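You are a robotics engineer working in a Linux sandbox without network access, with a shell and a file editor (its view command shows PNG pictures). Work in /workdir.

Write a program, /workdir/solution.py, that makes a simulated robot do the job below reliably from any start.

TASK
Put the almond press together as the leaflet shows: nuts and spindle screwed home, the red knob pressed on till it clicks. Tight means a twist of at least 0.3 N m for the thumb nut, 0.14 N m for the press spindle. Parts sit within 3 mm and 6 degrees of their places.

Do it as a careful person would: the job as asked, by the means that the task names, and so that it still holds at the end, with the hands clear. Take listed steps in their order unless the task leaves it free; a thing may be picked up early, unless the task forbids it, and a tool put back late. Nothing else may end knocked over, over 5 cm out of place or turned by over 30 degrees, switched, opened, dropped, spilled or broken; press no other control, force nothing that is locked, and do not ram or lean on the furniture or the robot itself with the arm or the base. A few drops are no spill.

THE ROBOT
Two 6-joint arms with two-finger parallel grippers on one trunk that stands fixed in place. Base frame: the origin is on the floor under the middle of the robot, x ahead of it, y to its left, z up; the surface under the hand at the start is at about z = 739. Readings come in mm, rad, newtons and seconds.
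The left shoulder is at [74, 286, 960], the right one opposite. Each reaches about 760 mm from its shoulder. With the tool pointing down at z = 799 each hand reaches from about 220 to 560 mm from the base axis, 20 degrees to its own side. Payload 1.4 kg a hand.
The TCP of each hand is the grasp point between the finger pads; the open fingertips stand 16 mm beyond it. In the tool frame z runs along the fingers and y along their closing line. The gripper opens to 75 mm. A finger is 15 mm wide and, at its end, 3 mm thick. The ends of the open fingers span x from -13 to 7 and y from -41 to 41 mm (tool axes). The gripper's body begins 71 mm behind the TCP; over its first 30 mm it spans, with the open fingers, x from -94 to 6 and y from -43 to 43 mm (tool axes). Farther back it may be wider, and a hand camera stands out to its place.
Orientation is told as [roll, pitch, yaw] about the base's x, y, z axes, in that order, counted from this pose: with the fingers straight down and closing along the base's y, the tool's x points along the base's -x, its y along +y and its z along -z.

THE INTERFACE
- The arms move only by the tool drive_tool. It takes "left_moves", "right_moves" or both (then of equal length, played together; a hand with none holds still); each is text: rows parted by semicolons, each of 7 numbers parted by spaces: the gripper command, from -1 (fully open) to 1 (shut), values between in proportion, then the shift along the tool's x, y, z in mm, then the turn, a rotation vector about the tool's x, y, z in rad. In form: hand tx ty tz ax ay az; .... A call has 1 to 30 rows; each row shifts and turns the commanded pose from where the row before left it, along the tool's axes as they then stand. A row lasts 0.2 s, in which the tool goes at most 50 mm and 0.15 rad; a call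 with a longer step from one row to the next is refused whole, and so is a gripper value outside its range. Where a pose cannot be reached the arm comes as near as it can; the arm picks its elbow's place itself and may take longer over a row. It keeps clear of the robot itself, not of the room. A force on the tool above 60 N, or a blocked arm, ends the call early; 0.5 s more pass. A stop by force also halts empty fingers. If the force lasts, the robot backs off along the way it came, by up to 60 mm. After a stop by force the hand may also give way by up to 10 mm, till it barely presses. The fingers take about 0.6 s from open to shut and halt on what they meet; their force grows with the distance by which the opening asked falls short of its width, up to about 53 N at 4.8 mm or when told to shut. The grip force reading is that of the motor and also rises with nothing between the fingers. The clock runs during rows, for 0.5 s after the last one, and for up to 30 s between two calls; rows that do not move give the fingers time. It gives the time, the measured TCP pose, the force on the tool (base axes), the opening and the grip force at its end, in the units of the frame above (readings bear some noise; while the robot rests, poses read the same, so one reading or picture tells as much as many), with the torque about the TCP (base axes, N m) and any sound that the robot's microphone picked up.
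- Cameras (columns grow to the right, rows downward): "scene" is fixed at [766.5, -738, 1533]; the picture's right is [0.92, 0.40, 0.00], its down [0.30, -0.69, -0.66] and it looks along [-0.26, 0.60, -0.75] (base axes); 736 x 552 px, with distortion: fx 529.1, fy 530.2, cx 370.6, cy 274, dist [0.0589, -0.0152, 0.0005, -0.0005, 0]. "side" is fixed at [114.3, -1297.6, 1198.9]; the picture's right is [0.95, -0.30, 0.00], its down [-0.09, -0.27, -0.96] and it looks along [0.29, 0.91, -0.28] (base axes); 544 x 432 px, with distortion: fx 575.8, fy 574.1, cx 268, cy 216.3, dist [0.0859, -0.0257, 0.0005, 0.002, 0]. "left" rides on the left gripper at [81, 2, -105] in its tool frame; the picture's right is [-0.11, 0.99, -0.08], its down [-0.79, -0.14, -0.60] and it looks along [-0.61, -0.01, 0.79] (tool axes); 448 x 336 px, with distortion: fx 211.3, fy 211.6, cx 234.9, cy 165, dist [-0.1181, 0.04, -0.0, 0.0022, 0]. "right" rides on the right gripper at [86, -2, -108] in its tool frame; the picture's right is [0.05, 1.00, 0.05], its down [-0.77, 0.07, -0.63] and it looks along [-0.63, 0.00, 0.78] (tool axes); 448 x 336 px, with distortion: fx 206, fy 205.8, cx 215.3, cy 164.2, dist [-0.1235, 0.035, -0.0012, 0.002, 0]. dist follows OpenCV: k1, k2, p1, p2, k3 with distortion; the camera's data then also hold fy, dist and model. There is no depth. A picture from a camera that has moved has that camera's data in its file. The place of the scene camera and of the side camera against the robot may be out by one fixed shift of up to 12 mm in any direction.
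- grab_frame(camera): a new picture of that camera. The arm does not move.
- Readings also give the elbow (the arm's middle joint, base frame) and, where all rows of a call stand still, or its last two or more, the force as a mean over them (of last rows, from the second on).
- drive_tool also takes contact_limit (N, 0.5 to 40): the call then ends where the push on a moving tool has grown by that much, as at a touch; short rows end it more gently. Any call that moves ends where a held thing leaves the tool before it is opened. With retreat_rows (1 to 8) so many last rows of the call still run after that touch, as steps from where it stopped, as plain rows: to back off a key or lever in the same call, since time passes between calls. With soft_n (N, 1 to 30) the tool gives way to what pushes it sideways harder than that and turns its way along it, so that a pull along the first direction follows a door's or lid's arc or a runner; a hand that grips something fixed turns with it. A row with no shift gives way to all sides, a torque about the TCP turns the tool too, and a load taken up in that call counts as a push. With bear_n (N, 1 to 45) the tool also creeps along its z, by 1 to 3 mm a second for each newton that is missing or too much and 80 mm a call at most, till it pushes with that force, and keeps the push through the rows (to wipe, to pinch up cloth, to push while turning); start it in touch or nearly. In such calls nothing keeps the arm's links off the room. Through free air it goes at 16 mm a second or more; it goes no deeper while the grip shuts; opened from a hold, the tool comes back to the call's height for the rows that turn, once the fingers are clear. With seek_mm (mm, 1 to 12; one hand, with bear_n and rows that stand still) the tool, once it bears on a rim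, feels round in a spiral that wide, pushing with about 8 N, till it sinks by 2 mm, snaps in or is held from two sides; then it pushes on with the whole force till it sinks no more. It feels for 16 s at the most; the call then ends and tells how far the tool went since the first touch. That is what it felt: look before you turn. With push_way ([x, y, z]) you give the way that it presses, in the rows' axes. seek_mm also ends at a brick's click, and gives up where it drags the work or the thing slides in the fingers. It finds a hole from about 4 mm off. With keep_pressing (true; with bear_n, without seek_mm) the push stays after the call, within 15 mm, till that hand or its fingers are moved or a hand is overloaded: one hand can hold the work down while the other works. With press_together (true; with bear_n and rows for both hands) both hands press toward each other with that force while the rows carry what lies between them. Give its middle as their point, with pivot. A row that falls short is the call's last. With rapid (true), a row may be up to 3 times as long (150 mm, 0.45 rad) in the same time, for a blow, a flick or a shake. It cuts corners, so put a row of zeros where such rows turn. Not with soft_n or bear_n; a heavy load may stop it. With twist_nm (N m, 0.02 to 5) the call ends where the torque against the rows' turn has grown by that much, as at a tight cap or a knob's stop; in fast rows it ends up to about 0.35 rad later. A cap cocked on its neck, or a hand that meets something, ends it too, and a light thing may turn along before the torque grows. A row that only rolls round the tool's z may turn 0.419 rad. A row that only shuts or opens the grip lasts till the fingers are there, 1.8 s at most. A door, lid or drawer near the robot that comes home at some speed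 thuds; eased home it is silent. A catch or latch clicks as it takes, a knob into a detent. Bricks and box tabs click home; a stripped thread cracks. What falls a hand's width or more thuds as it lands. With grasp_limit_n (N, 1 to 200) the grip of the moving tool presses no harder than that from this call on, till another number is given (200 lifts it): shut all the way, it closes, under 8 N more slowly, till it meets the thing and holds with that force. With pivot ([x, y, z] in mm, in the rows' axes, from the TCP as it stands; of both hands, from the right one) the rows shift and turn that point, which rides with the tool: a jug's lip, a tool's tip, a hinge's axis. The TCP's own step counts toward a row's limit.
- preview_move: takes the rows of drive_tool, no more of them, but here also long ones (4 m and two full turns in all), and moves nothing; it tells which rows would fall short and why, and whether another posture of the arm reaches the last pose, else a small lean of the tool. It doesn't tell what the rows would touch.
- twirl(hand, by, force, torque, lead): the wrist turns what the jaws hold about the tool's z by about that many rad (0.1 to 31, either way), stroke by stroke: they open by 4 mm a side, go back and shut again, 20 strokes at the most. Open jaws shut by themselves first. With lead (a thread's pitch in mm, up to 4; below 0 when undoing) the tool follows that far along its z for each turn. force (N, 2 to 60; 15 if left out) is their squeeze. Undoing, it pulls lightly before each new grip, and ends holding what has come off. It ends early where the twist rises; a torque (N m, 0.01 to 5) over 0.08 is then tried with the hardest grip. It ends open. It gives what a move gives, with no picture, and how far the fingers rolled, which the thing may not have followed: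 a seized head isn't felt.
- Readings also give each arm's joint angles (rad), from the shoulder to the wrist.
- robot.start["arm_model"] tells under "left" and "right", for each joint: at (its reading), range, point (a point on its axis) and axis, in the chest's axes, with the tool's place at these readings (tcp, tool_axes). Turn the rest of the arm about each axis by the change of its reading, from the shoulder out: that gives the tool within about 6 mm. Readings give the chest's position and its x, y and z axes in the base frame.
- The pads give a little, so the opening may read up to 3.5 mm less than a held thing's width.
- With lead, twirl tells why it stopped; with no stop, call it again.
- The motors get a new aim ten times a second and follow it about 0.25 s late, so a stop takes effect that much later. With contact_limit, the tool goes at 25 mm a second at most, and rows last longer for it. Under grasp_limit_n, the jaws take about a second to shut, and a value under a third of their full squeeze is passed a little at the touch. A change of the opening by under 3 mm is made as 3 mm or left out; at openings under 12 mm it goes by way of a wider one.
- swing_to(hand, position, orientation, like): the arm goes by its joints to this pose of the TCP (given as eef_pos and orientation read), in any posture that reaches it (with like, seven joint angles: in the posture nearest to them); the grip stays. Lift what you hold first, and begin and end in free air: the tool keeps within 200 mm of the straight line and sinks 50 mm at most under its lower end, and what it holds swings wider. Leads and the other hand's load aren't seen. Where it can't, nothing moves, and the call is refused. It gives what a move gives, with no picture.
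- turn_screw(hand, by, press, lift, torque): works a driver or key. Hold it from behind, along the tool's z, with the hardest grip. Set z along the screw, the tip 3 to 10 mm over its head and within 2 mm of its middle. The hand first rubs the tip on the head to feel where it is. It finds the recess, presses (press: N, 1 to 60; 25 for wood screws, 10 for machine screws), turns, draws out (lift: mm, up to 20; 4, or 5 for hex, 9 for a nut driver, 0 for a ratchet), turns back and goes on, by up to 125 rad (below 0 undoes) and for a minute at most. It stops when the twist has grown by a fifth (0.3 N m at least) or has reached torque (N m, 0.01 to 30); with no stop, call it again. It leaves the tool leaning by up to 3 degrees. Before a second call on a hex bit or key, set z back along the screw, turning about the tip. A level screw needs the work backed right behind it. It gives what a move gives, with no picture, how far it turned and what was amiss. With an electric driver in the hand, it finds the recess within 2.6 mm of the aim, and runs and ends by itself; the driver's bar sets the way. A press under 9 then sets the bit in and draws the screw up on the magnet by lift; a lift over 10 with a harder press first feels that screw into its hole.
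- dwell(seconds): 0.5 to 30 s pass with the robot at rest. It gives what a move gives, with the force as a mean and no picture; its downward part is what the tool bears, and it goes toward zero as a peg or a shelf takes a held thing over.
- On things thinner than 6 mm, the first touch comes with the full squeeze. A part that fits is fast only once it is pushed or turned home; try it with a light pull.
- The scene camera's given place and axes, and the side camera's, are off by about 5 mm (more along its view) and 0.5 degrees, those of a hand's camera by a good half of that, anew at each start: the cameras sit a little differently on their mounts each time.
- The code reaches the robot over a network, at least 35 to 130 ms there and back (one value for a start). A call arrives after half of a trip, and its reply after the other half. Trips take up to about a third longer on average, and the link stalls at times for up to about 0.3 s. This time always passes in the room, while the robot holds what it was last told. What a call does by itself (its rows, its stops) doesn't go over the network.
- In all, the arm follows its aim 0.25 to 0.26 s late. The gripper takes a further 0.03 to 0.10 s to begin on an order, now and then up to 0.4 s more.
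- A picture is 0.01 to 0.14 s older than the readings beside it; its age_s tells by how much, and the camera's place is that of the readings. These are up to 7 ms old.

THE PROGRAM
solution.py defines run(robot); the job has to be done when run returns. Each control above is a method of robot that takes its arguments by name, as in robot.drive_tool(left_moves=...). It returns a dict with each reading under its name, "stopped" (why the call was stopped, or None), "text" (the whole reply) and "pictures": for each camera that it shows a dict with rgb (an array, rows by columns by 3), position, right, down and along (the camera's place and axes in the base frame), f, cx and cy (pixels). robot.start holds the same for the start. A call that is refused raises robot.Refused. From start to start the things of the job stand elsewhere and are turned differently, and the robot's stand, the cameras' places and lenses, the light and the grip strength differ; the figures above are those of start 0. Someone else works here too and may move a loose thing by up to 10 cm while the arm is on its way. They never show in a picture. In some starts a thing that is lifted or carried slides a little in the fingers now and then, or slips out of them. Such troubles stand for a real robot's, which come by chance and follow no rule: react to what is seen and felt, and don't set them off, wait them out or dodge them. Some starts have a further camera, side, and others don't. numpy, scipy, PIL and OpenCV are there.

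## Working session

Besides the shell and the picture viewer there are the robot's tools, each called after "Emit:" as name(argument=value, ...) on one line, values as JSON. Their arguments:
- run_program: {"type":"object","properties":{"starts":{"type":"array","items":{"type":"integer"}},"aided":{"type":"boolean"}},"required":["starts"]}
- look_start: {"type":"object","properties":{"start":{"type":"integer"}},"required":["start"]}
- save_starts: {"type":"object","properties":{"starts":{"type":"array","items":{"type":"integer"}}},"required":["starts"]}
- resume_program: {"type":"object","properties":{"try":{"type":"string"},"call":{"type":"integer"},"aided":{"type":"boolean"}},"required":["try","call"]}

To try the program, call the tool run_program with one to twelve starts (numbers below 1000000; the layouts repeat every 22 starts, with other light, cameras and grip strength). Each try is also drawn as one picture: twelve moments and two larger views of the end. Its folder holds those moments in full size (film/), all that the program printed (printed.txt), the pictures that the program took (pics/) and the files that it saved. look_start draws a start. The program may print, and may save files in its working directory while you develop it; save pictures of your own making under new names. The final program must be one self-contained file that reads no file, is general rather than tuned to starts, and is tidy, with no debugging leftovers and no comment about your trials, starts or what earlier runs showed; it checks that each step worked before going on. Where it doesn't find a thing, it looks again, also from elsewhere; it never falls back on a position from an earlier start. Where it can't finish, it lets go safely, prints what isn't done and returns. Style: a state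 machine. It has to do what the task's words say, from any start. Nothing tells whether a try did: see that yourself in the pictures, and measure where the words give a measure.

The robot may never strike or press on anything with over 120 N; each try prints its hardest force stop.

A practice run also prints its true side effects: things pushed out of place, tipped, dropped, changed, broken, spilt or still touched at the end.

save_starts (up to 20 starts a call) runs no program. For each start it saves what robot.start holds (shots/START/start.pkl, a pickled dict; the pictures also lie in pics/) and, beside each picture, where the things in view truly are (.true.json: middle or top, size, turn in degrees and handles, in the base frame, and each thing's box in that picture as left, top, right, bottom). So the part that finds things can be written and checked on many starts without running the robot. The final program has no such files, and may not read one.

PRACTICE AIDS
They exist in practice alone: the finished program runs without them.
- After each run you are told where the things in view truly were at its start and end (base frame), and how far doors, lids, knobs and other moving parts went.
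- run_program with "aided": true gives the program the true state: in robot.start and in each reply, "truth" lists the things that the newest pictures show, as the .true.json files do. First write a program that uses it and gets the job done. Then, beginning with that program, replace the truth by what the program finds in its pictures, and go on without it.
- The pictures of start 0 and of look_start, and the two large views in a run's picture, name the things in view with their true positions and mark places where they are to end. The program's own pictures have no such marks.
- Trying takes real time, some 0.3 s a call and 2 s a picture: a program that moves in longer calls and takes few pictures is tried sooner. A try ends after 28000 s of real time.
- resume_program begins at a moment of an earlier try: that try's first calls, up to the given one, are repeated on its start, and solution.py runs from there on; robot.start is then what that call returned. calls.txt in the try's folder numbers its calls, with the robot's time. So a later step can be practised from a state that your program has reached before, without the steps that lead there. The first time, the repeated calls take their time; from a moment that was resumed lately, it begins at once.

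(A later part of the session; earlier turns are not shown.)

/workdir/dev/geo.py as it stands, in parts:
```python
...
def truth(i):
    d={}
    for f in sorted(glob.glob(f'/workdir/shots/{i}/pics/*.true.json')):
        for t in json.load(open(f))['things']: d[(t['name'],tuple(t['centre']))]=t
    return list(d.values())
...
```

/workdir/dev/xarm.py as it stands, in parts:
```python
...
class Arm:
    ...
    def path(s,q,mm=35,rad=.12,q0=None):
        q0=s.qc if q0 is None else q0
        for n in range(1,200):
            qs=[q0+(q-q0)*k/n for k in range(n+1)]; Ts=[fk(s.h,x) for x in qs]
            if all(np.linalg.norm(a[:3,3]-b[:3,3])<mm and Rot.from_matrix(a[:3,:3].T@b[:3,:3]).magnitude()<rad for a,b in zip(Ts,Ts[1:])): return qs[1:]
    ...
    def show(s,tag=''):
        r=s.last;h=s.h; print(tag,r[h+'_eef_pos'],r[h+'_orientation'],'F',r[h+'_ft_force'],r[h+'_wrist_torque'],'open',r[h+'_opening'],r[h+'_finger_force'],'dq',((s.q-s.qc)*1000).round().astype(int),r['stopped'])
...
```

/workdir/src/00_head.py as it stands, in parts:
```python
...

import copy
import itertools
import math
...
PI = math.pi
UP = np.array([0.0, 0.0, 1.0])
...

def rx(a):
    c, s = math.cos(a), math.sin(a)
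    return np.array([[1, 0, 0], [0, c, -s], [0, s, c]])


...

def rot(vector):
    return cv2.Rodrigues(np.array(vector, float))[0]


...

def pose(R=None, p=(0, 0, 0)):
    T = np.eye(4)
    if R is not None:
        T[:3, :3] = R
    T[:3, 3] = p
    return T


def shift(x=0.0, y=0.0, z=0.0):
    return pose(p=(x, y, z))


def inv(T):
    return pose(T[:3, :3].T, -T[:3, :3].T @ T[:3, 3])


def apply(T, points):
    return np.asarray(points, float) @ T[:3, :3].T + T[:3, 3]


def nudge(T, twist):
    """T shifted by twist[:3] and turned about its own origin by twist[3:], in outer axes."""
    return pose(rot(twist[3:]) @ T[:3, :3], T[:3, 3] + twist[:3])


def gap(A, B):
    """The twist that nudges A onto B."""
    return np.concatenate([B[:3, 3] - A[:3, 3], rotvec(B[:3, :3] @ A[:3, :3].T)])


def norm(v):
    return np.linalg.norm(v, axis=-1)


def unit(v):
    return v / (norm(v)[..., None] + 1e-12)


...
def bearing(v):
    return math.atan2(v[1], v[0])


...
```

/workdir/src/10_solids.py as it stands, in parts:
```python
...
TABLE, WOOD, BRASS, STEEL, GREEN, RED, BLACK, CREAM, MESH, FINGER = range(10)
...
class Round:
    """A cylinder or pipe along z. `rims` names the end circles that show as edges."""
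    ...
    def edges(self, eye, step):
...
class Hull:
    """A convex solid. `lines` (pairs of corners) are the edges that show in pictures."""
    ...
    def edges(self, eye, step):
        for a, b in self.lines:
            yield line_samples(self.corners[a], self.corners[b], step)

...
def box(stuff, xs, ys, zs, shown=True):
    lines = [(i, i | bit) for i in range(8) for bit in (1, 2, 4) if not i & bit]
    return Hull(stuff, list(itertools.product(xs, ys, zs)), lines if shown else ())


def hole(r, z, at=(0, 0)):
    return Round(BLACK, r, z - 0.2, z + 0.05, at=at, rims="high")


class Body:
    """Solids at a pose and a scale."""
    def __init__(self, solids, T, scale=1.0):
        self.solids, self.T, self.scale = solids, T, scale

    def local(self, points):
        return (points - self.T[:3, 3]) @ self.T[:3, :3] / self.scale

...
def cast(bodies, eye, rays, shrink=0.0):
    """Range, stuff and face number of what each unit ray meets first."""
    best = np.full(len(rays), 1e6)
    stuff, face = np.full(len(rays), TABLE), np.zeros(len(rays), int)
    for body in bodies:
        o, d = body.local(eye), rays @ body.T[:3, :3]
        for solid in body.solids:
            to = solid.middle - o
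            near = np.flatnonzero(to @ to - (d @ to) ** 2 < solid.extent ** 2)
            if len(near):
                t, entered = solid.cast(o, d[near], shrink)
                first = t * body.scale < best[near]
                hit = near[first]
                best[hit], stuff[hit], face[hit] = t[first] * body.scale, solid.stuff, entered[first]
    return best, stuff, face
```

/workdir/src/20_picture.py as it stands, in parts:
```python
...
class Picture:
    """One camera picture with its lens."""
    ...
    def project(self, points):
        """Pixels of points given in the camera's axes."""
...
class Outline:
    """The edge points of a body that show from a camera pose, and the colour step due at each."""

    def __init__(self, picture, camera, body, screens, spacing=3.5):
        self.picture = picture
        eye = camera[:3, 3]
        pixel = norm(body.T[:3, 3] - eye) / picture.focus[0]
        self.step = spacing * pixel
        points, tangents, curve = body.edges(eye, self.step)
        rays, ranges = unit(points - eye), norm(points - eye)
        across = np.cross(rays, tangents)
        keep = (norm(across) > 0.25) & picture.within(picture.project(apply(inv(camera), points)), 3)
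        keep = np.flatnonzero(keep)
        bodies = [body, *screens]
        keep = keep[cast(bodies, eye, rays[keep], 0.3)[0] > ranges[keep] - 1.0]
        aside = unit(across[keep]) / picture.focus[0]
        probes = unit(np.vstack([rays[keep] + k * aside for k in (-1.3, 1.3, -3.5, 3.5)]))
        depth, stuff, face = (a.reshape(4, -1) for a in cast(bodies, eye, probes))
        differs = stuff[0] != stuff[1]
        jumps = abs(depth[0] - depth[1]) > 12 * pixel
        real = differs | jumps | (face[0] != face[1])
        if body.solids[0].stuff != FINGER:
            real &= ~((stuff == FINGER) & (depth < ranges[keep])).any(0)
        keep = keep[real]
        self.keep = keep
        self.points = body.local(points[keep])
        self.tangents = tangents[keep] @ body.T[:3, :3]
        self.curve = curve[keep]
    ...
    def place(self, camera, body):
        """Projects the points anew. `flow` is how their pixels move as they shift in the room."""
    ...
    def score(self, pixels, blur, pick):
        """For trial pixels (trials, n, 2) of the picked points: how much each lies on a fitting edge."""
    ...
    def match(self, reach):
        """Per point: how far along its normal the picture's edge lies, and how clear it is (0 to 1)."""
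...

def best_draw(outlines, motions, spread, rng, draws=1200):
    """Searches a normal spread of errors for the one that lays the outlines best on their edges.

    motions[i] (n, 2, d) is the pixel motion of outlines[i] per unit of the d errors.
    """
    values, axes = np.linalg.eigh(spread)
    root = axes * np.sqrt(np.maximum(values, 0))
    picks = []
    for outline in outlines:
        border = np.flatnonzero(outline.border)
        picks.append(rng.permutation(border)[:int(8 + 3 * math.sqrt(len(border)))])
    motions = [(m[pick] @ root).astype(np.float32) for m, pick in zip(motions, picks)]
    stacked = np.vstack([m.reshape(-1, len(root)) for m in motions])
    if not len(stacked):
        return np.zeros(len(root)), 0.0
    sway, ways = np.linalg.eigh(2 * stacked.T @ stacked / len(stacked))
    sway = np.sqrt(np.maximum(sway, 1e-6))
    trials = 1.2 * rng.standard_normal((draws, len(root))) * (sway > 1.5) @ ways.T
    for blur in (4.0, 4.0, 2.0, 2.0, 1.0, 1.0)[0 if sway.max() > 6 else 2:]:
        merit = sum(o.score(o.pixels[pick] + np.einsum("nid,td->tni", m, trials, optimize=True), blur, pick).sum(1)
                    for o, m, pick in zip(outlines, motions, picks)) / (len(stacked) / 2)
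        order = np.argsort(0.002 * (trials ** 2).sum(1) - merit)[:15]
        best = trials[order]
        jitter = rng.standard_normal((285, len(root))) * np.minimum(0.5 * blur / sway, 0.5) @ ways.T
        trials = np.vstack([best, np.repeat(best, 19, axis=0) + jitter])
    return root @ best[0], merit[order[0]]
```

View /workdir/v/a.png

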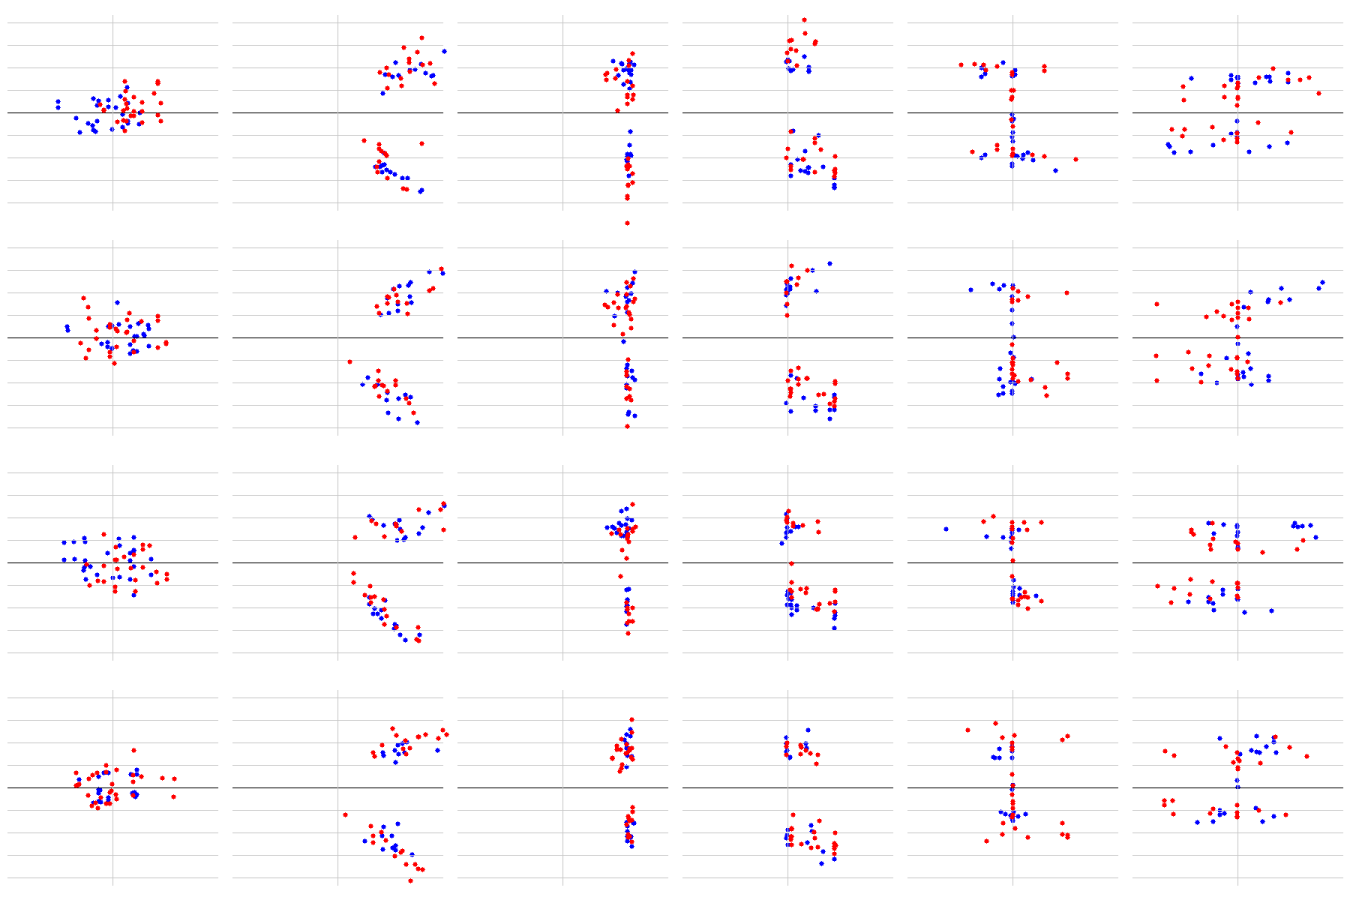

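```bash
cd /workdir && cat > src/15_shapes.py <<'E'
# ---------------------------------------------------------------- the kit, at its nominal size

# In the base's axes x runs from rod to rod and the cup's shelf lies toward -y.
AXIS_Y, ROD_X, RING_Y = 33.6, 75.0, -60.4
SHELF_Z, BLOCK_Z, ROD_Z = 19.5, 70.5, 199.0

SHAPES = {
    "base": [box(WOOD, (-95, 95), (-95, 95), (0, SHELF_Z)), box(WOOD, (-95, 95), (-26.3, 95), (SHELF_Z, BLOCK_Z)),
             Round(BRASS, 30.5, SHELF_Z + 0.5, SHELF_Z + 2.5, 25.5, (0, RING_Y), "high"),
             *[Round(STEEL, 3.8, BLOCK_Z, ROD_Z, at=(s * ROD_X, AXIS_Y)) for s in (-1, 1)],
             *[Round(BRASS, 3.8, BLOCK_Z, 78, at=(s * x, y)) for s in (-1, 1) for x, y in ((13.3, -18.9), (38.2, 72.2))]],
    "cup": [Round(CREAM, 23.3, 0, 33.5, 21, rims="low"), Round(CREAM, 25.5, 33.5, 35.8, 21.5, rims="high"),
            Round(CREAM, 22, 0, 3, rims="")],
    "strainer": [Round(GREEN, 27.3, 14, 24.3, 24), Round(STEEL, 24, 14, 15, rims=""), Round(STEEL, 15, 0, 14, rims="")],
    "pan": [Round(GREEN, 48.5, 0, 22, 45.5), Round(GREEN, 46, 0, 3, rims=""), box(GREEN, (-8, 8), (-87.6, -46), (0.3, 11))],
    "sieve": [Round(STEEL, 38.2, 0, 3.2), Round(STEEL, 4.5, 3.2, 19.8)],
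    "basket": [Round(MESH, 36.5, 0, 55, 35, rims="low"), Round(MESH, 38, 55, 57, 35, rims="high")],
    "ram": [Round(WOOD, 34.1, 0, 9.5), Round(WOOD, 11.4, 9.5, 64)],
    "cap": [Round(BLACK, 15.6, 0, 12.5)],
    "tube": [Round(STEEL, 9.5, 0, 100), hole(4.5, 100)],
    "yoke": [box(GREEN, (-93.9, 93.9), (-15.3, 15.3), (0, 12.5)), Round(BRASS, 12.6, 12.5, 19.5), hole(6, 19.5),
             hole(4.7, 12.5, (-ROD_X, 0)), hole(4.7, 12.5, (ROD_X, 0))],
    "nut": [Round(BRASS, 14, 6, 15.5), Round(BRASS, 8.5, 0, 6, rims="low"), hole(3.5, 15.5)],
    "spindle": [Round(STEEL, 5, 0, 28, rims="low"), Round(STEEL, 6, 28, 55.5, rims=""), Round(STEEL, 13.1, 55.5, 69.5),
                Round(STEEL, 4.5, 69.5, 79.5, rims="high")],
    "knob": [Round(RED, 27.3, 0, 14.5)],
    "holder": [box(WOOD, (-91, 91), (-24.1, 24.1), (0, 27.8)), hole(6, 27.8, (62.7, 0))],
    "leaflet": [Hull(CREAM, [(x, y, z) for x in (-200, 200) for y, z in ((0, 0), (185, 268), (190, 265), (5, 0))],
                     [(0, 4), (0, 1), (4, 5), (1, 5)]),
                Hull(CREAM, [(x, y, z) for x in (-190, 190) for y, z in ((5, 0), (190, 0), (190, 3))])],
}


def finger(s):
    tip = [(8.9, 0, 14.7), (8.9, s * 1.0, 14.7), (-6.5, 0, 14.7), (-6.5, s * 1.0, 14.7)]
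    knee = [(8.9, 0, -14.6), (8.9, s * 6.4, -14.6), (-26.2, 0, -14.6), (-26.2, s * 4, -14.6)]
    root = [(8.9, s * 23.5, -56), (-44.7, 0, -42), *itertools.product((8.9, -60), (0, s * 24), (-70,))]
    return [Hull(FINGER, tip + knee, [(0, 2), (1, 5), (2, 6)]), Hull(FINGER, knee + root, [(1, 4), (2, 5)]),
            box(FINGER, (-96, -50), (0, s * 22), (-68, -54), False)]


FINGERS = {s: finger(s) for s in (-1, 1)}
PALM = [box(FINGER, (-94, 7), (-48, 48), (-100, -61), False), Round(FINGER, 30, -200, -100, at=(-44, 0))]
STALK = [box(FINGER, (-15, 105), (-12, 12), (-128, -104), False)]
E
cat > src/30_belief.py <<'E'
# ---------------------------------------------------------------- what is known, and how well

class Belief:
    """A Kalman filter. Each member has a `value` and owns a `span` of the errors."""

    def __init__(self):
        self.members = []
        self.spread = np.zeros((0, 0))

    def __len__(self):
        return len(self.spread)

    def correct(self, errors):
        for member in self.members:
            member.correct(errors[member.span])

    def save(self):
        return [member.value for member in self.members], self.spread.copy()

    def restore(self, saved):
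        for member, value in zip(self.members, saved[0]):
            member.value = value
        self.spread = saved[1].copy()

    def modes(self, link):
        """Independent errors of unit spread, as columns, that account for all that `link` measures."""
        values, axes = np.linalg.eigh(self.spread)
        root = axes * np.sqrt(np.maximum(values, 0))
        _, sizes, ways = np.linalg.svd(link @ root, full_matrices=False)
        return root @ ways[sizes > 1e-6].T


class Estimate:
    """Some numbers in the filter."""

    def __init__(self, belief, value, sigmas):
        self.belief, self.value = belief, value
        self.span = slice(len(belief), len(belief) + len(sigmas))
        belief.members.append(self)
        belief.spread = np.pad(belief.spread, (0, len(sigmas)))
        self.loosen(sigmas)

    def correct(self, error):
        self.value = self.value + error

    def loosen(self, sigmas, keep=1.0):
        """Keeps a share of the old error and adds a new one."""
        spread, keep = self.belief.spread, np.broadcast_to(keep, len(sigmas))
        spread[self.span] *= keep[:, None]
        spread[:, self.span] *= keep
        spread[self.span, self.span] += np.diag(np.square(sigmas))

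    def link(self, columns):
        """Columns for this estimate's errors, set among zeros for all the others."""
        whole = np.zeros((len(columns), len(self.belief)))
        whole[:, self.span] = columns
        return whole


def turn_twists(points, axes):
    """Twists about the origin, as columns, of unit turns about lines."""
    return np.vstack([np.cross(points, axes).T, axes.T])


def pose_twists(axes, point):
    return np.hstack([np.vstack([axes, 0 * axes]), turn_twists(point, axes.T)])


class Frame(Estimate):
    """A pose in a parent frame."""

    def __init__(self, belief, parent, local, sigmas):
        super().__init__(belief, local, sigmas)
        self.parent = parent

    @property
    def T(self):
        return self.parent.T @ self.value if self.parent else self.value

    def correct(self, error):
        self.value = nudge(self.value, error)

    def twists(self):
        if not self.parent:
            return self.link(pose_twists(np.eye(3), self.T[:3, 3]))
        return self.parent.twists() + self.link(pose_twists(self.parent.T[:3, :3], self.T[:3, 3]))

    def put(self, parent, T, sigmas):
        """Starts afresh at the pose T in the room, riding on `parent` from now on."""
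        self.parent, self.value = parent, inv(parent.T) @ T
        self.loosen(sigmas, keep=0.0)
E
cat > src/35_kinematics.py <<'E'
# ---------------------------------------------------------------- kinematics

SHOULDER = {"left": np.array([60.0, 300.0, 960.0]), "right": np.array([60.0, -300.0, 960.0])}
JOINT_LOW = np.array([-1.75, -1.1, 0.36, -1.5, -1.5, -2.0])
JOINT_HIGH = np.array([1.75, 1.95, 2.9, 1.49, 1.5, 2.0])
UPPER_ARM, FOREARM, WRIST, HAND = 264.0, np.array([-60.0, 0.0, 245.0]), 73.95, np.array([44.0, 0.0, 166.3])
FINGERS_DOWN = np.diag([-1.0, 1.0, -1.0])


def forward(side, q):
    """For joint angles (..., 6): the tool's pose, a point on each joint's axis, and those axes."""
    q0, q1, q2, q3, q4, q5 = np.moveaxis(q, -1, 0)
    turret = rz(q0)
    shoulder = SHOULDER[side] + 20 * turret[..., 0]
    elbow = shoulder + UPPER_ARM * (turret @ ry(q1))[..., 2]
    wrist = elbow + turret @ ry(q1 + q2) @ FOREARM
    pitched = turret @ ry(q1 + q2 + q3)
    knuckle = wrist + WRIST * pitched[..., 2]
    R = pitched @ rx(q4) @ rz(q5)
    points = np.stack([SHOULDER[side] + 0 * elbow, shoulder, elbow, wrist, knuckle, knuckle], -2)
    axes = np.stack([turret[..., 2], *[turret[..., 1]] * 3, pitched[..., 0], R[..., 2]], -2)
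    return pose(R, knuckle + R @ HAND), points, axes


def inverse(side, T):
    """Joint angles for tool poses (..., 4, 4); nan where the arm is too short."""
    x, y, z = np.moveaxis(T[..., :3, 3] - T[..., :3, :3] @ HAND - SHOULDER[side], -1, 0)
    q0 = np.arctan2(y, x)
    R = rz(-q0) @ T[..., :3, :3]
    q4 = -np.arcsin(np.clip(R[..., 1, 2], -1, 1))
    pitch = np.arctan2(R[..., 0, 2], R[..., 2, 2]) % (2 * PI)
    rolled = rx(-q4) @ ry(-pitch) @ R
    out, up = np.hypot(x, y) - 20 - WRIST * np.sin(pitch), z - WRIST * np.cos(pitch)
    a, b = UPPER_ARM, norm(FOREARM)
    cosine = (out ** 2 + up ** 2 - a * a - b * b) / (2 * a * b)
    bend = np.arccos(np.where(abs(cosine) <= 1, cosine, np.nan))
    q1 = np.arctan2(out, up) - np.arctan2(b * np.sin(bend), a + b * cosine)
    q2 = bend - math.atan2(FOREARM[0], FOREARM[2])
    return np.stack([q0, q1, q2, pitch - q1 - q2, q4, np.arctan2(rolled[..., 1, 0], rolled[..., 0, 0])], -1)


def jacobian(side, q):
    """The TCP's twist for a unit turn of each joint, as columns."""
    T, points, axes = forward(side, q)
    return turn_twists(points - T[:3, 3], axes)


def own_weight(side, q):
    """Roughly the torques (N m) that the arm's own weight puts on its joints."""
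    T, points, axes = forward(side, q)
    lumps = ((points[..., 2, :], 1.2, 2), (points[..., 3, :], 1.0, 3), (points[..., 4, :] + 50 * T[..., :3, 2], 1.0, 5))
    return sum(9.8e-3 * mass * np.cross(at[..., None, :] - points, axes)[..., 2] * (np.arange(6) < joints)
               for at, mass, joints in lumps)


def hand_axes(toward, tilt=0.0, roll=0.0):
    """Tool axes with the fingers leaning by `tilt` from straight down toward a bearing."""
    return rz(toward) @ ry(-tilt) @ FINGERS_DOWN @ rz(roll)
E
python3 - <<'E'
import re
s=open('/workdir/src/00_head.py').read()
a=s.index('def rx(a)'); b=s.index('def rot(vector)')
s=s[:a]+'''def turn(axis, angle):
    """Rotations about x, y or z (0, 1, 2) by one angle or by an array of them."""
    i, j = (axis + 1) % 3, (axis + 2) % 3
    R = np.zeros(np.shape(angle) + (3, 3))
    R[..., axis, axis] = 1
    R[..., i, i] = R[..., j, j] = np.cos(angle)
    R[..., j, i] = np.sin(angle)
    R[..., i, j] = -R[..., j, i]
    return R


rx, ry, rz = (functools.partial(turn, axis) for axis in range(3))


'''+s[b:]
a=s.index('def pose(R=None'); b=s.index('def shift(')
s=s[:a]+'''def pose(R=np.eye(3), p=(0, 0, 0)):
    T = np.zeros(np.broadcast_shapes(R.shape[:-2], np.shape(p)[:-1]) + (4, 4))
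    T[..., :3, :3], T[..., :3, 3], T[..., 3, 3] = R, p, 1
    return T


'''+s[b:]
s=s.replace('''    return np.asarray(points, float) @ T[:3, :3].T + T[:3, 3]''','''    origin = T[:3, 3] if T.ndim == 2 else T[..., None, :3, 3]
    return np.asarray(points, float) @ T[..., :3, :3].swapaxes(-1, -2) + origin''')
s=s.replace('import copy\n','import functools\n')
open('/workdir/src/00_head.py','w').write(s)
E
python3 -c "
import numpy,scipy,cv2,sys;print(numpy.__version__,scipy.__version__,cv2.__version__,sys.version)"; env | grep -i thread; cat runs/006_start0/printed.txt | head; grep -rh leaflet shots/*/pics/*.true.json -o | wc -l; python3 - <<'E'
import sys; sys.path.insert(0,'/workdir/dev')
import geo,pickle
for i in range(20):
    th=geo.truth(i); print(i,len(th),[(t['name'],t['centre'],t['size'],t['yaw']) for t in th if t['name'].split()[0] not in('press','catch','cup','drip','sieve','pulp','thrust','spacer','thumb','spindle')], 'holder' if any(t['name']=='spindle holder' for t in th) else '')
S=pickle.load(open('/workdir/runs/005_start9/shots.pkl','rb')); print({t['name'] for s in S for t in s['truth']}); print(S[2]['truth'][:2])
E
```

```text
2.3.5 1.16.1 4.12.0 3.13.15 (main, Aug  5 2026, 12:25:43) [GCC 15.3.0]
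0
0 16 [] holder
1 16 [] holder
2 16 [] holder
3 16 [] holder
4 16 [] holder
5 16 [] holder
6 16 [] holder
7 16 [] holder
8 15 [] 
9 16 [] holder
10 16 [] holder
11 15 [] 
12 16 [] holder
13 16 [] holder
14 15 [] 
15 16 [] holder
16 16 [] holder
17 15 [] 
18 15 [] 
19 16 [] holder
{'thumb nut', 'sieve plate', 'spindle holder', 'press yoke', 'spacer tube', 'press knob', 'press spindle', 'pulp basket', 'press base', 'drip pan', 'press ram', 'thrust cap', 'catch cup', 'cup strainer'}
[{'name': 'press base', 'centre': [457.0, 120.0, 835.0], 'size': [188.0, 188.0, 196.0], 'yaw': -24.0, 'tilt': 0, 'foot_top_z': [737.0, 933.0]}, {'name': 'catch cup', 'centre': [671.0, 268.0, 755.0], 'size': [51.0, 49.0, 36.0], 'yaw': -177.0, 'tilt': 0, 'foot_top_z': [737.0, 773.0]}]
```

```bash
cd /workdir && cat > src/40_arm.py <<'E'
# ---------------------------------------------------------------- the arms

class Trouble(Exception):
    """A step did not go as planned."""


WIDE_OPEN = 75.0
ROW_TIME = 0.2
STIFFNESS = np.array([80.0, 80.0, 80.0, 10.0, 10.0, 10.0])  # N m per rad
FRICTION = np.array([7, 6, 4, 20, 18, 16]) * 1e-3  # rad by which a moving joint trails its aim
FRICTION_PER_NM = np.array([0, 2.7, 2.7, 12, 12, 0]) * 1e-3

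# How an arm truly stands against its readings: rows of six numbers, with their spreads.
MOUNT, OFFSET, FLEX, PLAY, SLACK = range(5)
ARM_ERRORS = np.array([[0, 0, -3, 0, -0.014, 0], [0] * 6, [0, 0, 0, 0.012, 0.012, 0],
                       [0.003, 0, 0, 0.001, 0.003, 0.002], [0] * 6])
ARM_SIGMAS = np.array([[10, 3, 4, 0.004, 0.006, 0], [0.01, 0.01, 0.01, 0.04, 0.03, 0.04],
                       [0, 0.001, 0.001, 0.008, 0.008, 0], [0.001, 0, 0, 0.001, 0.001, 0.001],
                       [0.002, 0.002, 0.003, 0.004, 0.003, 0.003]])

# Balls (x, y, z, radius) that cover a finger, y counted outward from its pad, and the rest of the hand.
FINGER_BALLS = np.array([
    (5.5, 1.5, 13.5, 2), (-5, 1.5, 13.5, 2), (0, 1.5, 13.5, 2), (5.5, 2, 5, 2.5), (-2, 2, 5, 2.5), (-10, 2, 5, 2.5),
    (5, 3, -5, 3), (-5, 3, -5, 3), (-16, 3, -5, 3), (4, 4, -15, 4), (-9, 4, -15, 4), (-22, 4, -15, 4),
    (2, 6, -27, 6), (-14, 6, -27, 6), (-29, 6, -27, 6), (-1, 9, -40, 9), (-19, 9, -40, 9), (-36, 9, -40, 9),
    (-3, 12, -56, 13), (-26, 12, -56, 13), (-48, 12, -56, 13), (-68, 12, -58, 13), (-87, 12, -61, 13)], float)
HAND_BALLS = np.array([
    *[(x, y, -82, 20) for x in (-11, -44, -77) for y in (-30, 0, 30)],
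    *[(-44, 0, z, 34) for z in (-115, -145, -175)], *[(x, 0, -116, 10) for x in (5, 25, 45, 65)]], float)


def eased(count):
    """Shares of a way, one for each row, that set out and arrive gently."""
    return (1 - np.cos(PI * np.arange(1, count + 1) / count)) / 2


def senses_along(start, path):
    """Which way each joint has to be pulled: before it sets out, and then at each point of the path."""
    senses = np.zeros((len(path) + 1, 6))
    for row, goal in zip(senses[1:], path):
        moves = abs(goal - start) > 7e-4
        row[:] = np.sign(goal - start) * moves
        start = np.where(moves, goal, start)
    for rows in (senses[::-1], senses):
        for before, row in zip(rows, rows[1:]):
            row[:] = np.where(row == 0, before, row)
    return senses


class Arm(Estimate):
    """One arm. Its methods speak of true poses and joint angles, and allow for the joints' friction."""

    def __init__(self, world, side, reply):
        super().__init__(world.belief, ARM_ERRORS, ARM_SIGMAS.ravel())
        self.world, self.side = world, side
        self.motor = self.angles_in(reply)
        self.lash = np.zeros(6)
        self.extra_lag = np.zeros((2, 6))
        self.aim = None
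        self.asked = self.opening = reply[f"{side}_opening"]
        self.held = None
        self.load = 0.0
        self.bracket = inv(forward(side, self.motor)[0]) @ Picture(side, reply["pictures"][side]).told
        self.camera = Frame(world.belief, self, self.bracket, [3, 3, 3, 0.005, 0.005, 0.005])

    # ---- where it is

    def angles_in(self, reply):
        q = np.array(reply[f"{self.side}_joint angles"], float)[[0, 1, 3, 4, 5, 6]] - [0, 0, 0, 0, PI / 2, 0]
        if self.side == "left":
            q[[0, 4, 5]] *= -1
        axes = Rotation.from_euler("xyz", reply[f"{self.side}_orientation"]).as_matrix() @ FINGERS_DOWN
        weights = np.repeat([0.007, 1.3], 3)
        J = weights[:, None] * jacobian(self.side, q)
        miss = weights * gap(forward(self.side, q)[0], pose(axes, reply[f"{self.side}_eef_pos"]))
        return q + np.linalg.solve(J.T @ J + np.eye(6), J.T @ miss)

    def read(self, reply):
        motor = self.angles_in(reply)
        moved, self.motor = motor - self.motor, motor
        self.lash = np.clip(self.lash + moved / 0.003, -1, 1)
        keep = np.ones((5, 6))
        keep[SLACK] = math.exp(-norm(moved) / 0.5)
        self.value = self.value * keep
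        self.loosen((ARM_SIGMAS * np.sqrt(1 - keep ** 2)).ravel(), keep.ravel())
        self.opening = reply[f"{self.side}_opening"]

    def correct(self, error):
        self.value = self.value + error.reshape(5, 6)

    def bias(self, q):
        return self.value[OFFSET] + self.value[FLEX] * own_weight(self.side, q) + self.value[SLACK]

    @property
    def q(self):
        return self.motor + self.bias(self.motor) - self.value[PLAY] * self.lash

    @property
    def mount(self):
        return nudge(pose(p=SHOULDER[self.side]), self.value[MOUNT]) @ pose(p=-SHOULDER[self.side])

    @property
    def T(self):
        return self.tool_at(self.q)

    def tool_at(self, q):
        return self.mount @ forward(self.side, q)[0]

    def solve(self, T):
        """Joint angles for tool poses; nan where they are out of reach."""
        q = inverse(self.side, inv(self.mount) @ T)
        motor = q - self.value[OFFSET]
        return np.where(((motor > JOINT_LOW) & (motor < JOINT_HIGH)).all(-1, keepdims=True), q, np.nan)

    def twists(self):
        _, points, axes = forward(self.side, self.q)
        joints = turn_twists(apply(self.mount, points), axes)
        return self.link(np.hstack([pose_twists(np.eye(3), SHOULDER[self.side]), joints,
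                                    joints * own_weight(self.side, self.motor), -joints * self.lash, joints]))

    def bodies(self):
        """The two fingers, then the rest of the arm."""
        T, points, axes = forward(self.side, self.q)
        T, (_, shoulder, elbow, wrist, knuckle, _) = self.mount @ T, apply(self.mount, points)
        crook = elbow + 58 * np.cross(unit(wrist - elbow), axes[2])
        limbs = ((knuckle, knuckle - 88 * axes[4], 32), (wrist - 35 * axes[3], wrist + 35 * axes[3], 34),
                 (crook, wrist, 30), (elbow - 45 * axes[2], elbow + 45 * axes[2], 45), (shoulder, elbow, 34))
        return [*(Body(FINGERS[s], T @ shift(y=s * self.opening / 2)) for s in (-1, 1)), Body(PALM, T), Body(STALK, T),
                *(limb(*ends) for ends in limbs)]

    def balls(self, q, opening):
        """Middles (n, m, 3) and radii (m) of balls that cover the arm at joint angles (n, 6)."""
        T, points, axes = forward(self.side, q)
        fingers = [(FINGER_BALLS + [0, opening / 2, 0, 0]) * [1, s, 1, 1] for s in (-1, 1)]
        hand = np.vstack([*fingers, HAND_BALLS, [*apply(self.camera.value, [0, 0, -12]), 19]])
        _, shoulder, elbow, wrist, knuckle, _ = points.swapaxes(0, 1)
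        crook = elbow + 58 * np.cross(unit(wrist - elbow), axes[:, 2])
        limbs = [knuckle - 58 * axes[:, 4], *np.linspace(wrist, crook, 7), *np.linspace(elbow, shoulder, 7)[:4]]
        middles = np.concatenate([apply(T, hand[:, :3]), np.stack(limbs, 1)], 1)
        return apply(self.mount, middles), np.concatenate([hand[:, 3], np.full(len(limbs), 44.0)])

    # ---- moving it

    def give(self, q, wrench):
        """How far the aims have to lead for the TCP to exert a force (N) and a torque (N m)."""
        return jacobian(self.side, q).T @ (np.repeat([1e-3, 1.0], 3) * wrench) / STIFFNESS

    def lead(self, q, sense):
        """How far the aims have to lead for the joints to move in these senses."""
        band = FRICTION + FRICTION_PER_NM * abs(own_weight(self.side, q))
        learnt = (self.extra_lag[0] * (1 - sense) + self.extra_lag[1] * (1 + sense)) / 2
        return sense * band + learnt + self.give(q, np.array([0, 0, self.load, 0, 0, 0]))

    def take_over(self):
        """Sets the aim, which rows only shift, to where the arm stands."""
        T = forward(self.side, np.clip(self.motor, JOINT_LOW, JOINT_HIGH))[0]
        self.aim = inverse(self.side, T)
        orientation = Rotation.from_matrix(T[:3, :3] @ FINGERS_DOWN).as_euler("xyz")
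        self.world.call("swing_to", hand=self.side, position=T[:3, 3].tolist(), orientation=orientation.tolist())

    def rows(self, aims):
        """Each row's text and the aim at its end."""
        last, before = self.aim, forward(self.side, self.aim)[0]
        for aim in aims:
            whole = gap(before, forward(self.side, aim)[0])
            for q in np.linspace(last, aim, 2 + int(max(norm(whole[:3]) / 45, norm(whole[3:]) / 0.135)))[1:]:
                after = forward(self.side, q)[0]
                numbers = [1 - 2 * self.asked / WIDE_OPEN, *gap(np.eye(4), inv(before) @ after)]
                yield " ".join(f"{number:.6f}" for number in numbers), q
                before = after
            last = aim

    def send(self, aims, **options):
        rows = list(self.rows(aims))
        for first in range(0, len(rows), 30):
            texts, ends = zip(*rows[first:first + 30])
            reply = self.world.call("drive_tool", **{f"{self.side}_moves": "; ".join(texts)}, **options)
            self.aim = ends[-1]
            if reply["stopped"]:
                self.take_over()
                raise Trouble(f"the {self.side} arm stopped: {reply['stopped']}")

    def follow(self, path, settle=2, wrench=None, touching=False):
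        """Moves through joint angles, one a row, and builds up `wrench` along the way."""
        play = self.value[PLAY]
        links = np.vstack([self.motor - play * self.lash, path - self.bias(path - self.value[OFFSET])])
        senses = senses_along(links[0], links[1:])
        motors = links + play * np.where(senses == 0, self.lash, senses)
        aims = [motor + self.lead(motor, sense) for motor, sense in zip(motors, senses)]
        if wrench is not None:
            aims = [aim + share * self.give(aim, wrench) for aim, share in zip(aims, np.linspace(0, 1, len(aims)))]
        before = self.motor
        self.send(aims + aims[-1:] * settle)
        turned = np.where(senses[-1] > 0, links[-1] - links.min(0), links.max(0) - links[-1]) > 0.008
        self.lash = np.where(turned & (senses[0] != senses[-1]), senses[-1], self.lash)
        if wrench is None and not touching:
            self.learn(motors[-1] - self.motor, senses[-1], turned | ((self.motor - before) * senses[-1] > 0.0015))

    def learn(self, short, sense, moved):
        """Notes by how much the joints fell short; one that has not budged needs a little more yet."""
        if abs(short).max() > 0.07:
            self.take_over()
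            raise Trouble(f"the {self.side} arm is held back")
        change = np.where(moved, 0.7 * short, sense * 0.0025)
        self.extra_lag = np.clip(self.extra_lag + change * [sense < 0, sense > 0], -0.03, 0.03)

    def line(self, T, speed):
        """Joint angles along the straight way to T, at about `speed` mm/s."""
        start = self.T
        way = gap(start, T)
        count = max(2, math.ceil(max(norm(way[:3]), 200 * norm(way[3:])) / (speed * ROW_TIME)))
        return self.through([nudge(start, share * way) for share in eased(count)])

    def through(self, poses):
        path = self.solve(np.array(poses))
        if np.isnan(path[-1]).any():
            raise Trouble(f"the {self.side} arm does not reach there")
        return path[~np.isnan(path[:, 0])]

    def move(self, T, speed=60.0, within=None):
        """Goes straight to T, and mends what is left till the TCP is `within` so many mm."""
        self.follow(self.line(T, speed), settle=3 if within else 1)
        for _ in range(4 if within else 0):
            left = gap(self.T, T)
            if norm(left[:3]) < within and norm(left[3:]) < 0.012 * within:
                break
            self.follow(self.line(T, 15.0), settle=3)

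    def set_jaws(self, opening, squeeze=200.0):
        self.asked = float(np.clip(opening, 0, WIDE_OPEN))
        self.send([self.aim] * 4, grasp_limit_n=squeeze)

    def relax(self):
        """Takes all push off the joints."""
        self.send([self.motor + self.lead(self.motor, np.zeros(6))] * 2)


def limb(a, b, radius):
    along = unit(b - a)
    return Body([Round(FINGER, radius, 0, norm(b - a))], pose(swing(UP, along), a))
E
python3 - <<'E'
s=open('/workdir/src/00_head.py').read()
s=s.replace('''def pose(R=''','''def swing(a, b):
    """The least rotation that turns the unit vector a into b."""
    axis = np.cross(a, b)
    return rot(unit(axis) * math.atan2(norm(axis), a @ b))


def pose(R=''',1)
open('/workdir/src/00_head.py','w').write(s)
E
cat > src/50_world.py <<'E'
# ---------------------------------------------------------------- the room as the cameras show it

def flat(across, turn=0.0, height=0.05, tip=0.0):
    """Sigmas of a pose that is mostly free in the level plane."""
    return np.array([across, across, height, tip, tip, turn])


STAND = Body([box(FINGER, (-140, 172), (-445, 445), (815, 863), False), Round(FINGER, 35, 860, 1600, at=(-40, 0)),
              *(Round(FINGER, 45, 860, 990, at=at[:2]) for at in SHOULDER.values())], np.eye(4))


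class Thing(Frame):
    """A thing of the kit. It rides on the table, on the press's base or on a hand."""

    def __init__(self, world, kind):
        super().__init__(world.belief, world.table, np.eye(4), np.zeros(6))
        self.kind, self.scale = kind, world.scale
        self.found = False

    @property
    def at(self):
        return self.T[:3, 3]

    def body(self, T=None):
        return Body(SHAPES[self.kind], self.T if T is None else T, self.scale.value[0])

    def point(self, x=0.0, y=0.0, z=0.0):
        """The thing's pose, shifted by nominal lengths along its own axes."""
        return self.T @ pose(p=self.scale.value * [x, y, z])


class Finger:
    """Lets a finger be measured like a thing, which tells how its hand's camera sits."""

    def __init__(self, arm, s):
        self.arm, self.s, self.twists, self.scale = arm, s, arm.twists, None

    def body(self):
        return Body(FINGERS[self.s], self.arm.T @ shift(y=self.s * self.arm.opening / 2))


class Sighting:
    """One thing in one picture."""

    def __init__(self, thing, picture, camera, screens):
        self.thing, self.picture = thing, picture
        body = thing.body()
        others = [b for b in screens if b.solids is not body.solids or norm(b.T[:3, 3] - body.T[:3, 3]) > 1e-6]
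        self.outline = Outline(picture, camera, body, others)

    def link(self, camera_twists):
        """How the thing's twist against the camera, and its size, follow from the filter's errors."""
        twists = self.thing.twists() - camera_twists
        return np.vstack([twists, self.thing.scale.link([[1.0]]) if self.thing.scale else 0 * twists[:1]])

    def motion(self, camera):
        """Pixel motion (n, 2, 7) for that twist and size."""
        body, outline = self.thing.body(), self.outline
        outline.place(camera, body)
        growth = outline.flow @ (outline.world - body.T[:3, 3])[:, :, None]
        return np.concatenate([outline.motion(np.zeros(3)), growth], axis=2)

    def evidence(self, camera, reach):
        """Normal equations for them. Each edge as a whole may seem a little off, and so may the thing."""
        outline, motion = self.outline, self.motion(camera)
        offset, clear = outline.match(reach)
        weight = 4 * clear * np.where(outline.border, 1, 0.3) / (1 + (offset / (0.4 * reach)) ** 2)
        curves = outline.curve[:, None] == np.unique(outline.curve)
        doubts = np.hstack([curves * math.hypot(0.35, 0.3 / outline.pixel), 0.15 * outline.normals])
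        rows = np.column_stack([np.einsum("ni,nid->nd", outline.normals, motion), offset, doubts])
        H = rows.T @ (rows * weight[:, None])
        H = H[:8, :8] - H[:8, 8:] @ np.linalg.solve(H[8:, 8:] + np.eye(len(H) - 8), H[8:, :8])
        return H[:7, :7], H[:7, 7]

    def quality(self, camera, within=1.2):
        """The share of the outline that lies on an edge of the picture."""
        self.outline.place(camera, self.thing.body())
        offset, clear = self.outline.match(within + 0.8)
        return float(np.mean(((abs(offset) < within) & (clear > 0.25))[self.outline.border]))


class World:
    """The robot, its cameras and the things, kept up to date from readings and pictures."""

    def __init__(self, robot):
        self.robot, start = robot, robot.start
        self.rng = np.random.default_rng(1)
        self.belief = Belief()
        self.scale = Estimate(self.belief, np.ones(1), [0.025])
        self.table = Frame(self.belief, None, shift(z=739), flat(0, height=8))
        self.arms = {side: Arm(self, side, start) for side in SHOULDER}
        self.fixed = [name for name in ("scene", "side") if name in start["pictures"]]
        self.cameras = {side: arm.camera for side, arm in self.arms.items()}
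        for name in self.fixed:
            told = Picture(name, start["pictures"][name]).told
            self.cameras[name] = Frame(self.belief, None, told, [7, 7, 7, 0.007, 0.007, 0.007])
        self.things = [Thing(self, kind) for kind in [*SHAPES, "tube", "nut"]]
        self.heard = ""

    def call(self, control, **arguments):
        try:
            reply = getattr(self.robot, control)(**arguments)
        except self.robot.Refused as refusal:
            raise Trouble(f"{control} was refused: {refusal}") from refusal
        if control != "grab_frame":
            self.heard += reply["text"]
            for arm in self.arms.values():
                arm.read(reply)
        return reply

    def picture(self, camera):
        return Picture(camera, self.call("grab_frame", camera=camera)["pictures"][camera])

    def all(self, kind):
        return [thing for thing in self.things if thing.kind == kind]

    def the(self, kind):
        return self.all(kind)[0]

    def known(self):
        return [thing for thing in self.things if thing.found]

    def other(self, arm):
        return next(other for other in self.arms.values() if other is not arm)

    @property
    def size(self):
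        return self.scale.value[0]

    @property
    def level(self):
        return self.table.T[2, 3]

    def robot_bodies(self):
        return [STAND, *(body for arm in self.arms.values() for body in arm.bodies())]

    def sightings(self, picture, things):
        camera = self.cameras[picture.camera].T
        screens = [thing.body() for thing in self.known()] + self.robot_bodies()
        sightings = [Sighting(thing, picture, camera, screens) for thing in things]
        return [sighting for sighting in sightings if sighting.outline.border.sum() >= 6]

    def fit(self, picture, things, least=0.4):
        """Lays the things' outlines on the picture and learns from those that fit at `least` so well.

        Returns the quality of the fit for each thing that ought to show.
        """
        belief, camera = self.belief, self.cameras[picture.camera]
        sightings = self.sightings(picture, things)
        if not sightings:
            return {}
        saved, twists = belief.save(), camera.twists()
        links = [s.link(twists) for s in sightings]
        modes = belief.modes(np.vstack(links))
        motions = [s.motion(camera.T) @ (link @ modes) for s, link in zip(sightings, links)]
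        drawn = best_draw([s.outline for s in sightings], motions, self.rng)
        belief.correct(modes @ drawn)
        qualities = {}
        for reaches, within in (((4, 3), 1.8), ((2, 1.5, 1.5), 1.2)):
            sightings, twists = self.sightings(picture, [s.thing for s in sightings]), camera.twists()
            links = [s.link(twists) @ modes for s in sightings]
            for reach in reaches:
                H, g, eye = np.eye(len(drawn)), -drawn, camera.T
                for sighting, link in zip(sightings, links):
                    matrix, vector = sighting.evidence(eye, reach)
                    H, g = H + link.T @ matrix @ link, g + link.T @ vector
                step = np.linalg.solve(H, g)
                drawn = drawn + step
                belief.correct(modes @ step)
            qualities.update({s.thing: s.quality(camera.T, within) for s in sightings})
            sightings = [s for s in sightings if qualities[s.thing] >= least]
            if not sightings:
                belief.restore(saved)
                return qualities
        belief.spread -= modes @ (np.eye(len(H)) - np.linalg.inv(H)) @ modes.T
        return qualities

    def anchor(self, picture, but=()):
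        """Settles where the picture was taken from, by the things that are nearest in it."""
        camera = self.cameras[picture.camera].T
        things = [thing for thing in self.known() if thing not in but
                  and picture.within(picture.project(apply(inv(camera), thing.at)), -100)]
        things.sort(key=lambda thing: (thing.kind != "base") * norm(thing.at - camera[:3, 3]))
        return self.fit(picture, things[:16 if picture.camera in self.fixed else 9], least=0.45)

    def track(self, picture, thing, doubts):
        """Measures a thing that may have shifted, trying ever wider doubts. None if it is hidden."""
        start = self.belief.save()
        best, outcome = None, start
        for sigmas in doubts:
            self.belief.restore(start)
            thing.loosen(sigmas)
            quality = self.fit(picture, [thing]).get(thing)
            if quality is not None and (best is None or quality > best + 0.1):
                best, outcome = quality, self.belief.save() if quality >= 0.4 else start
            if best is None or best > 0.85:
                break
        self.belief.restore(outcome)
        return best
E
python3 - <<'E'
s=open('/workdir/src/20_picture.py').read()
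a=s.index('def best_draw(')
s=s[:a]+'''def best_draw(outlines, motions, rng):
    """Searches errors of unit spread for those that lay the outlines best on the picture's edges.

    motions[i] (n, 2, d) is the pixel motion of outlines[i] for each of the d errors.
    """
    picks = []
    for outline in outlines:
        border = np.flatnonzero(outline.border)
        picks.append(rng.permutation(border)[:int(8 + 3 * math.sqrt(len(border)))])
    stacked = np.vstack([np.vstack(motion[pick]) for motion, pick in zip(motions, picks)])
    sway, ways = np.linalg.eigh(2 * stacked.T @ stacked / len(stacked))
    sway, ways = np.sqrt(sway[sway > 1.5]), ways[:, sway > 1.5]
    if not len(sway):
        return np.zeros(len(ways))
    motions = [np.vstack(motion[pick] @ ways).T for motion, pick in zip(motions, picks)]
    trials = 1.2 * rng.standard_normal((2000 if sway.max() > 5 else 400, len(sway)))
    for blur in (4.0, 4.0, 2.0, 2.0, 1.0, 1.0)[0 if sway.max() > 5 else 3:]:
        merit = sum(o.score(o.pixels[pick] + (trials @ motion).reshape(len(trials), -1, 2), blur, pick).sum(1)
                    for o, motion, pick in zip(outlines, motions, picks)) / (len(stacked) / 2)
        best = trials[np.argsort(0.002 * (trials ** 2).sum(1) - merit)[:15]]
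        jitter = rng.standard_normal((285, len(sway))) * np.minimum(0.5 * blur / sway, 0.5)
        trials = np.vstack([best, np.repeat(best, 19, axis=0) + jitter])
    return ways @ best[0]
'''
s=s.replace('''        pixel = norm(body.T[:3, 3] - eye) / picture.focus[0]
        self.step = spacing * pixel
        points, tangents, curve = body.edges(eye, self.step)''','''        self.pixel = norm(body.T[:3, 3] - eye) / picture.focus[0]
        points, tangents, curve = body.edges(eye, spacing * self.pixel)''').replace('> 12 * pixel','> 12 * self.pixel').replace('spacing=3.5','spacing=3.0')
open('/workdir/src/20_picture.py','w').write(s)
s=open('/workdir/src/10_solids.py').read()
s=s.replace('''        self.solids, self.T, self.scale = solids, T, scale
''','''        self.solids, self.T, self.scale = solids, T, scale
        self.middle = apply(T, solids[0].middle * scale)
        self.extent = scale * max(math.dist(s.middle, solids[0].middle) + s.extent for s in solids)
''')
s=s.replace('''    for body in bodies:
        o, d =''','''    for body in bodies:
        to = body.middle - eye
        if not len(rays) or to @ to - max((rays @ to).max(), 0) ** 2 > body.extent ** 2:
            continue
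        o, d =''')
open('/workdir/src/10_solids.py','w').write(s)
E
```

```text
(no output)
```

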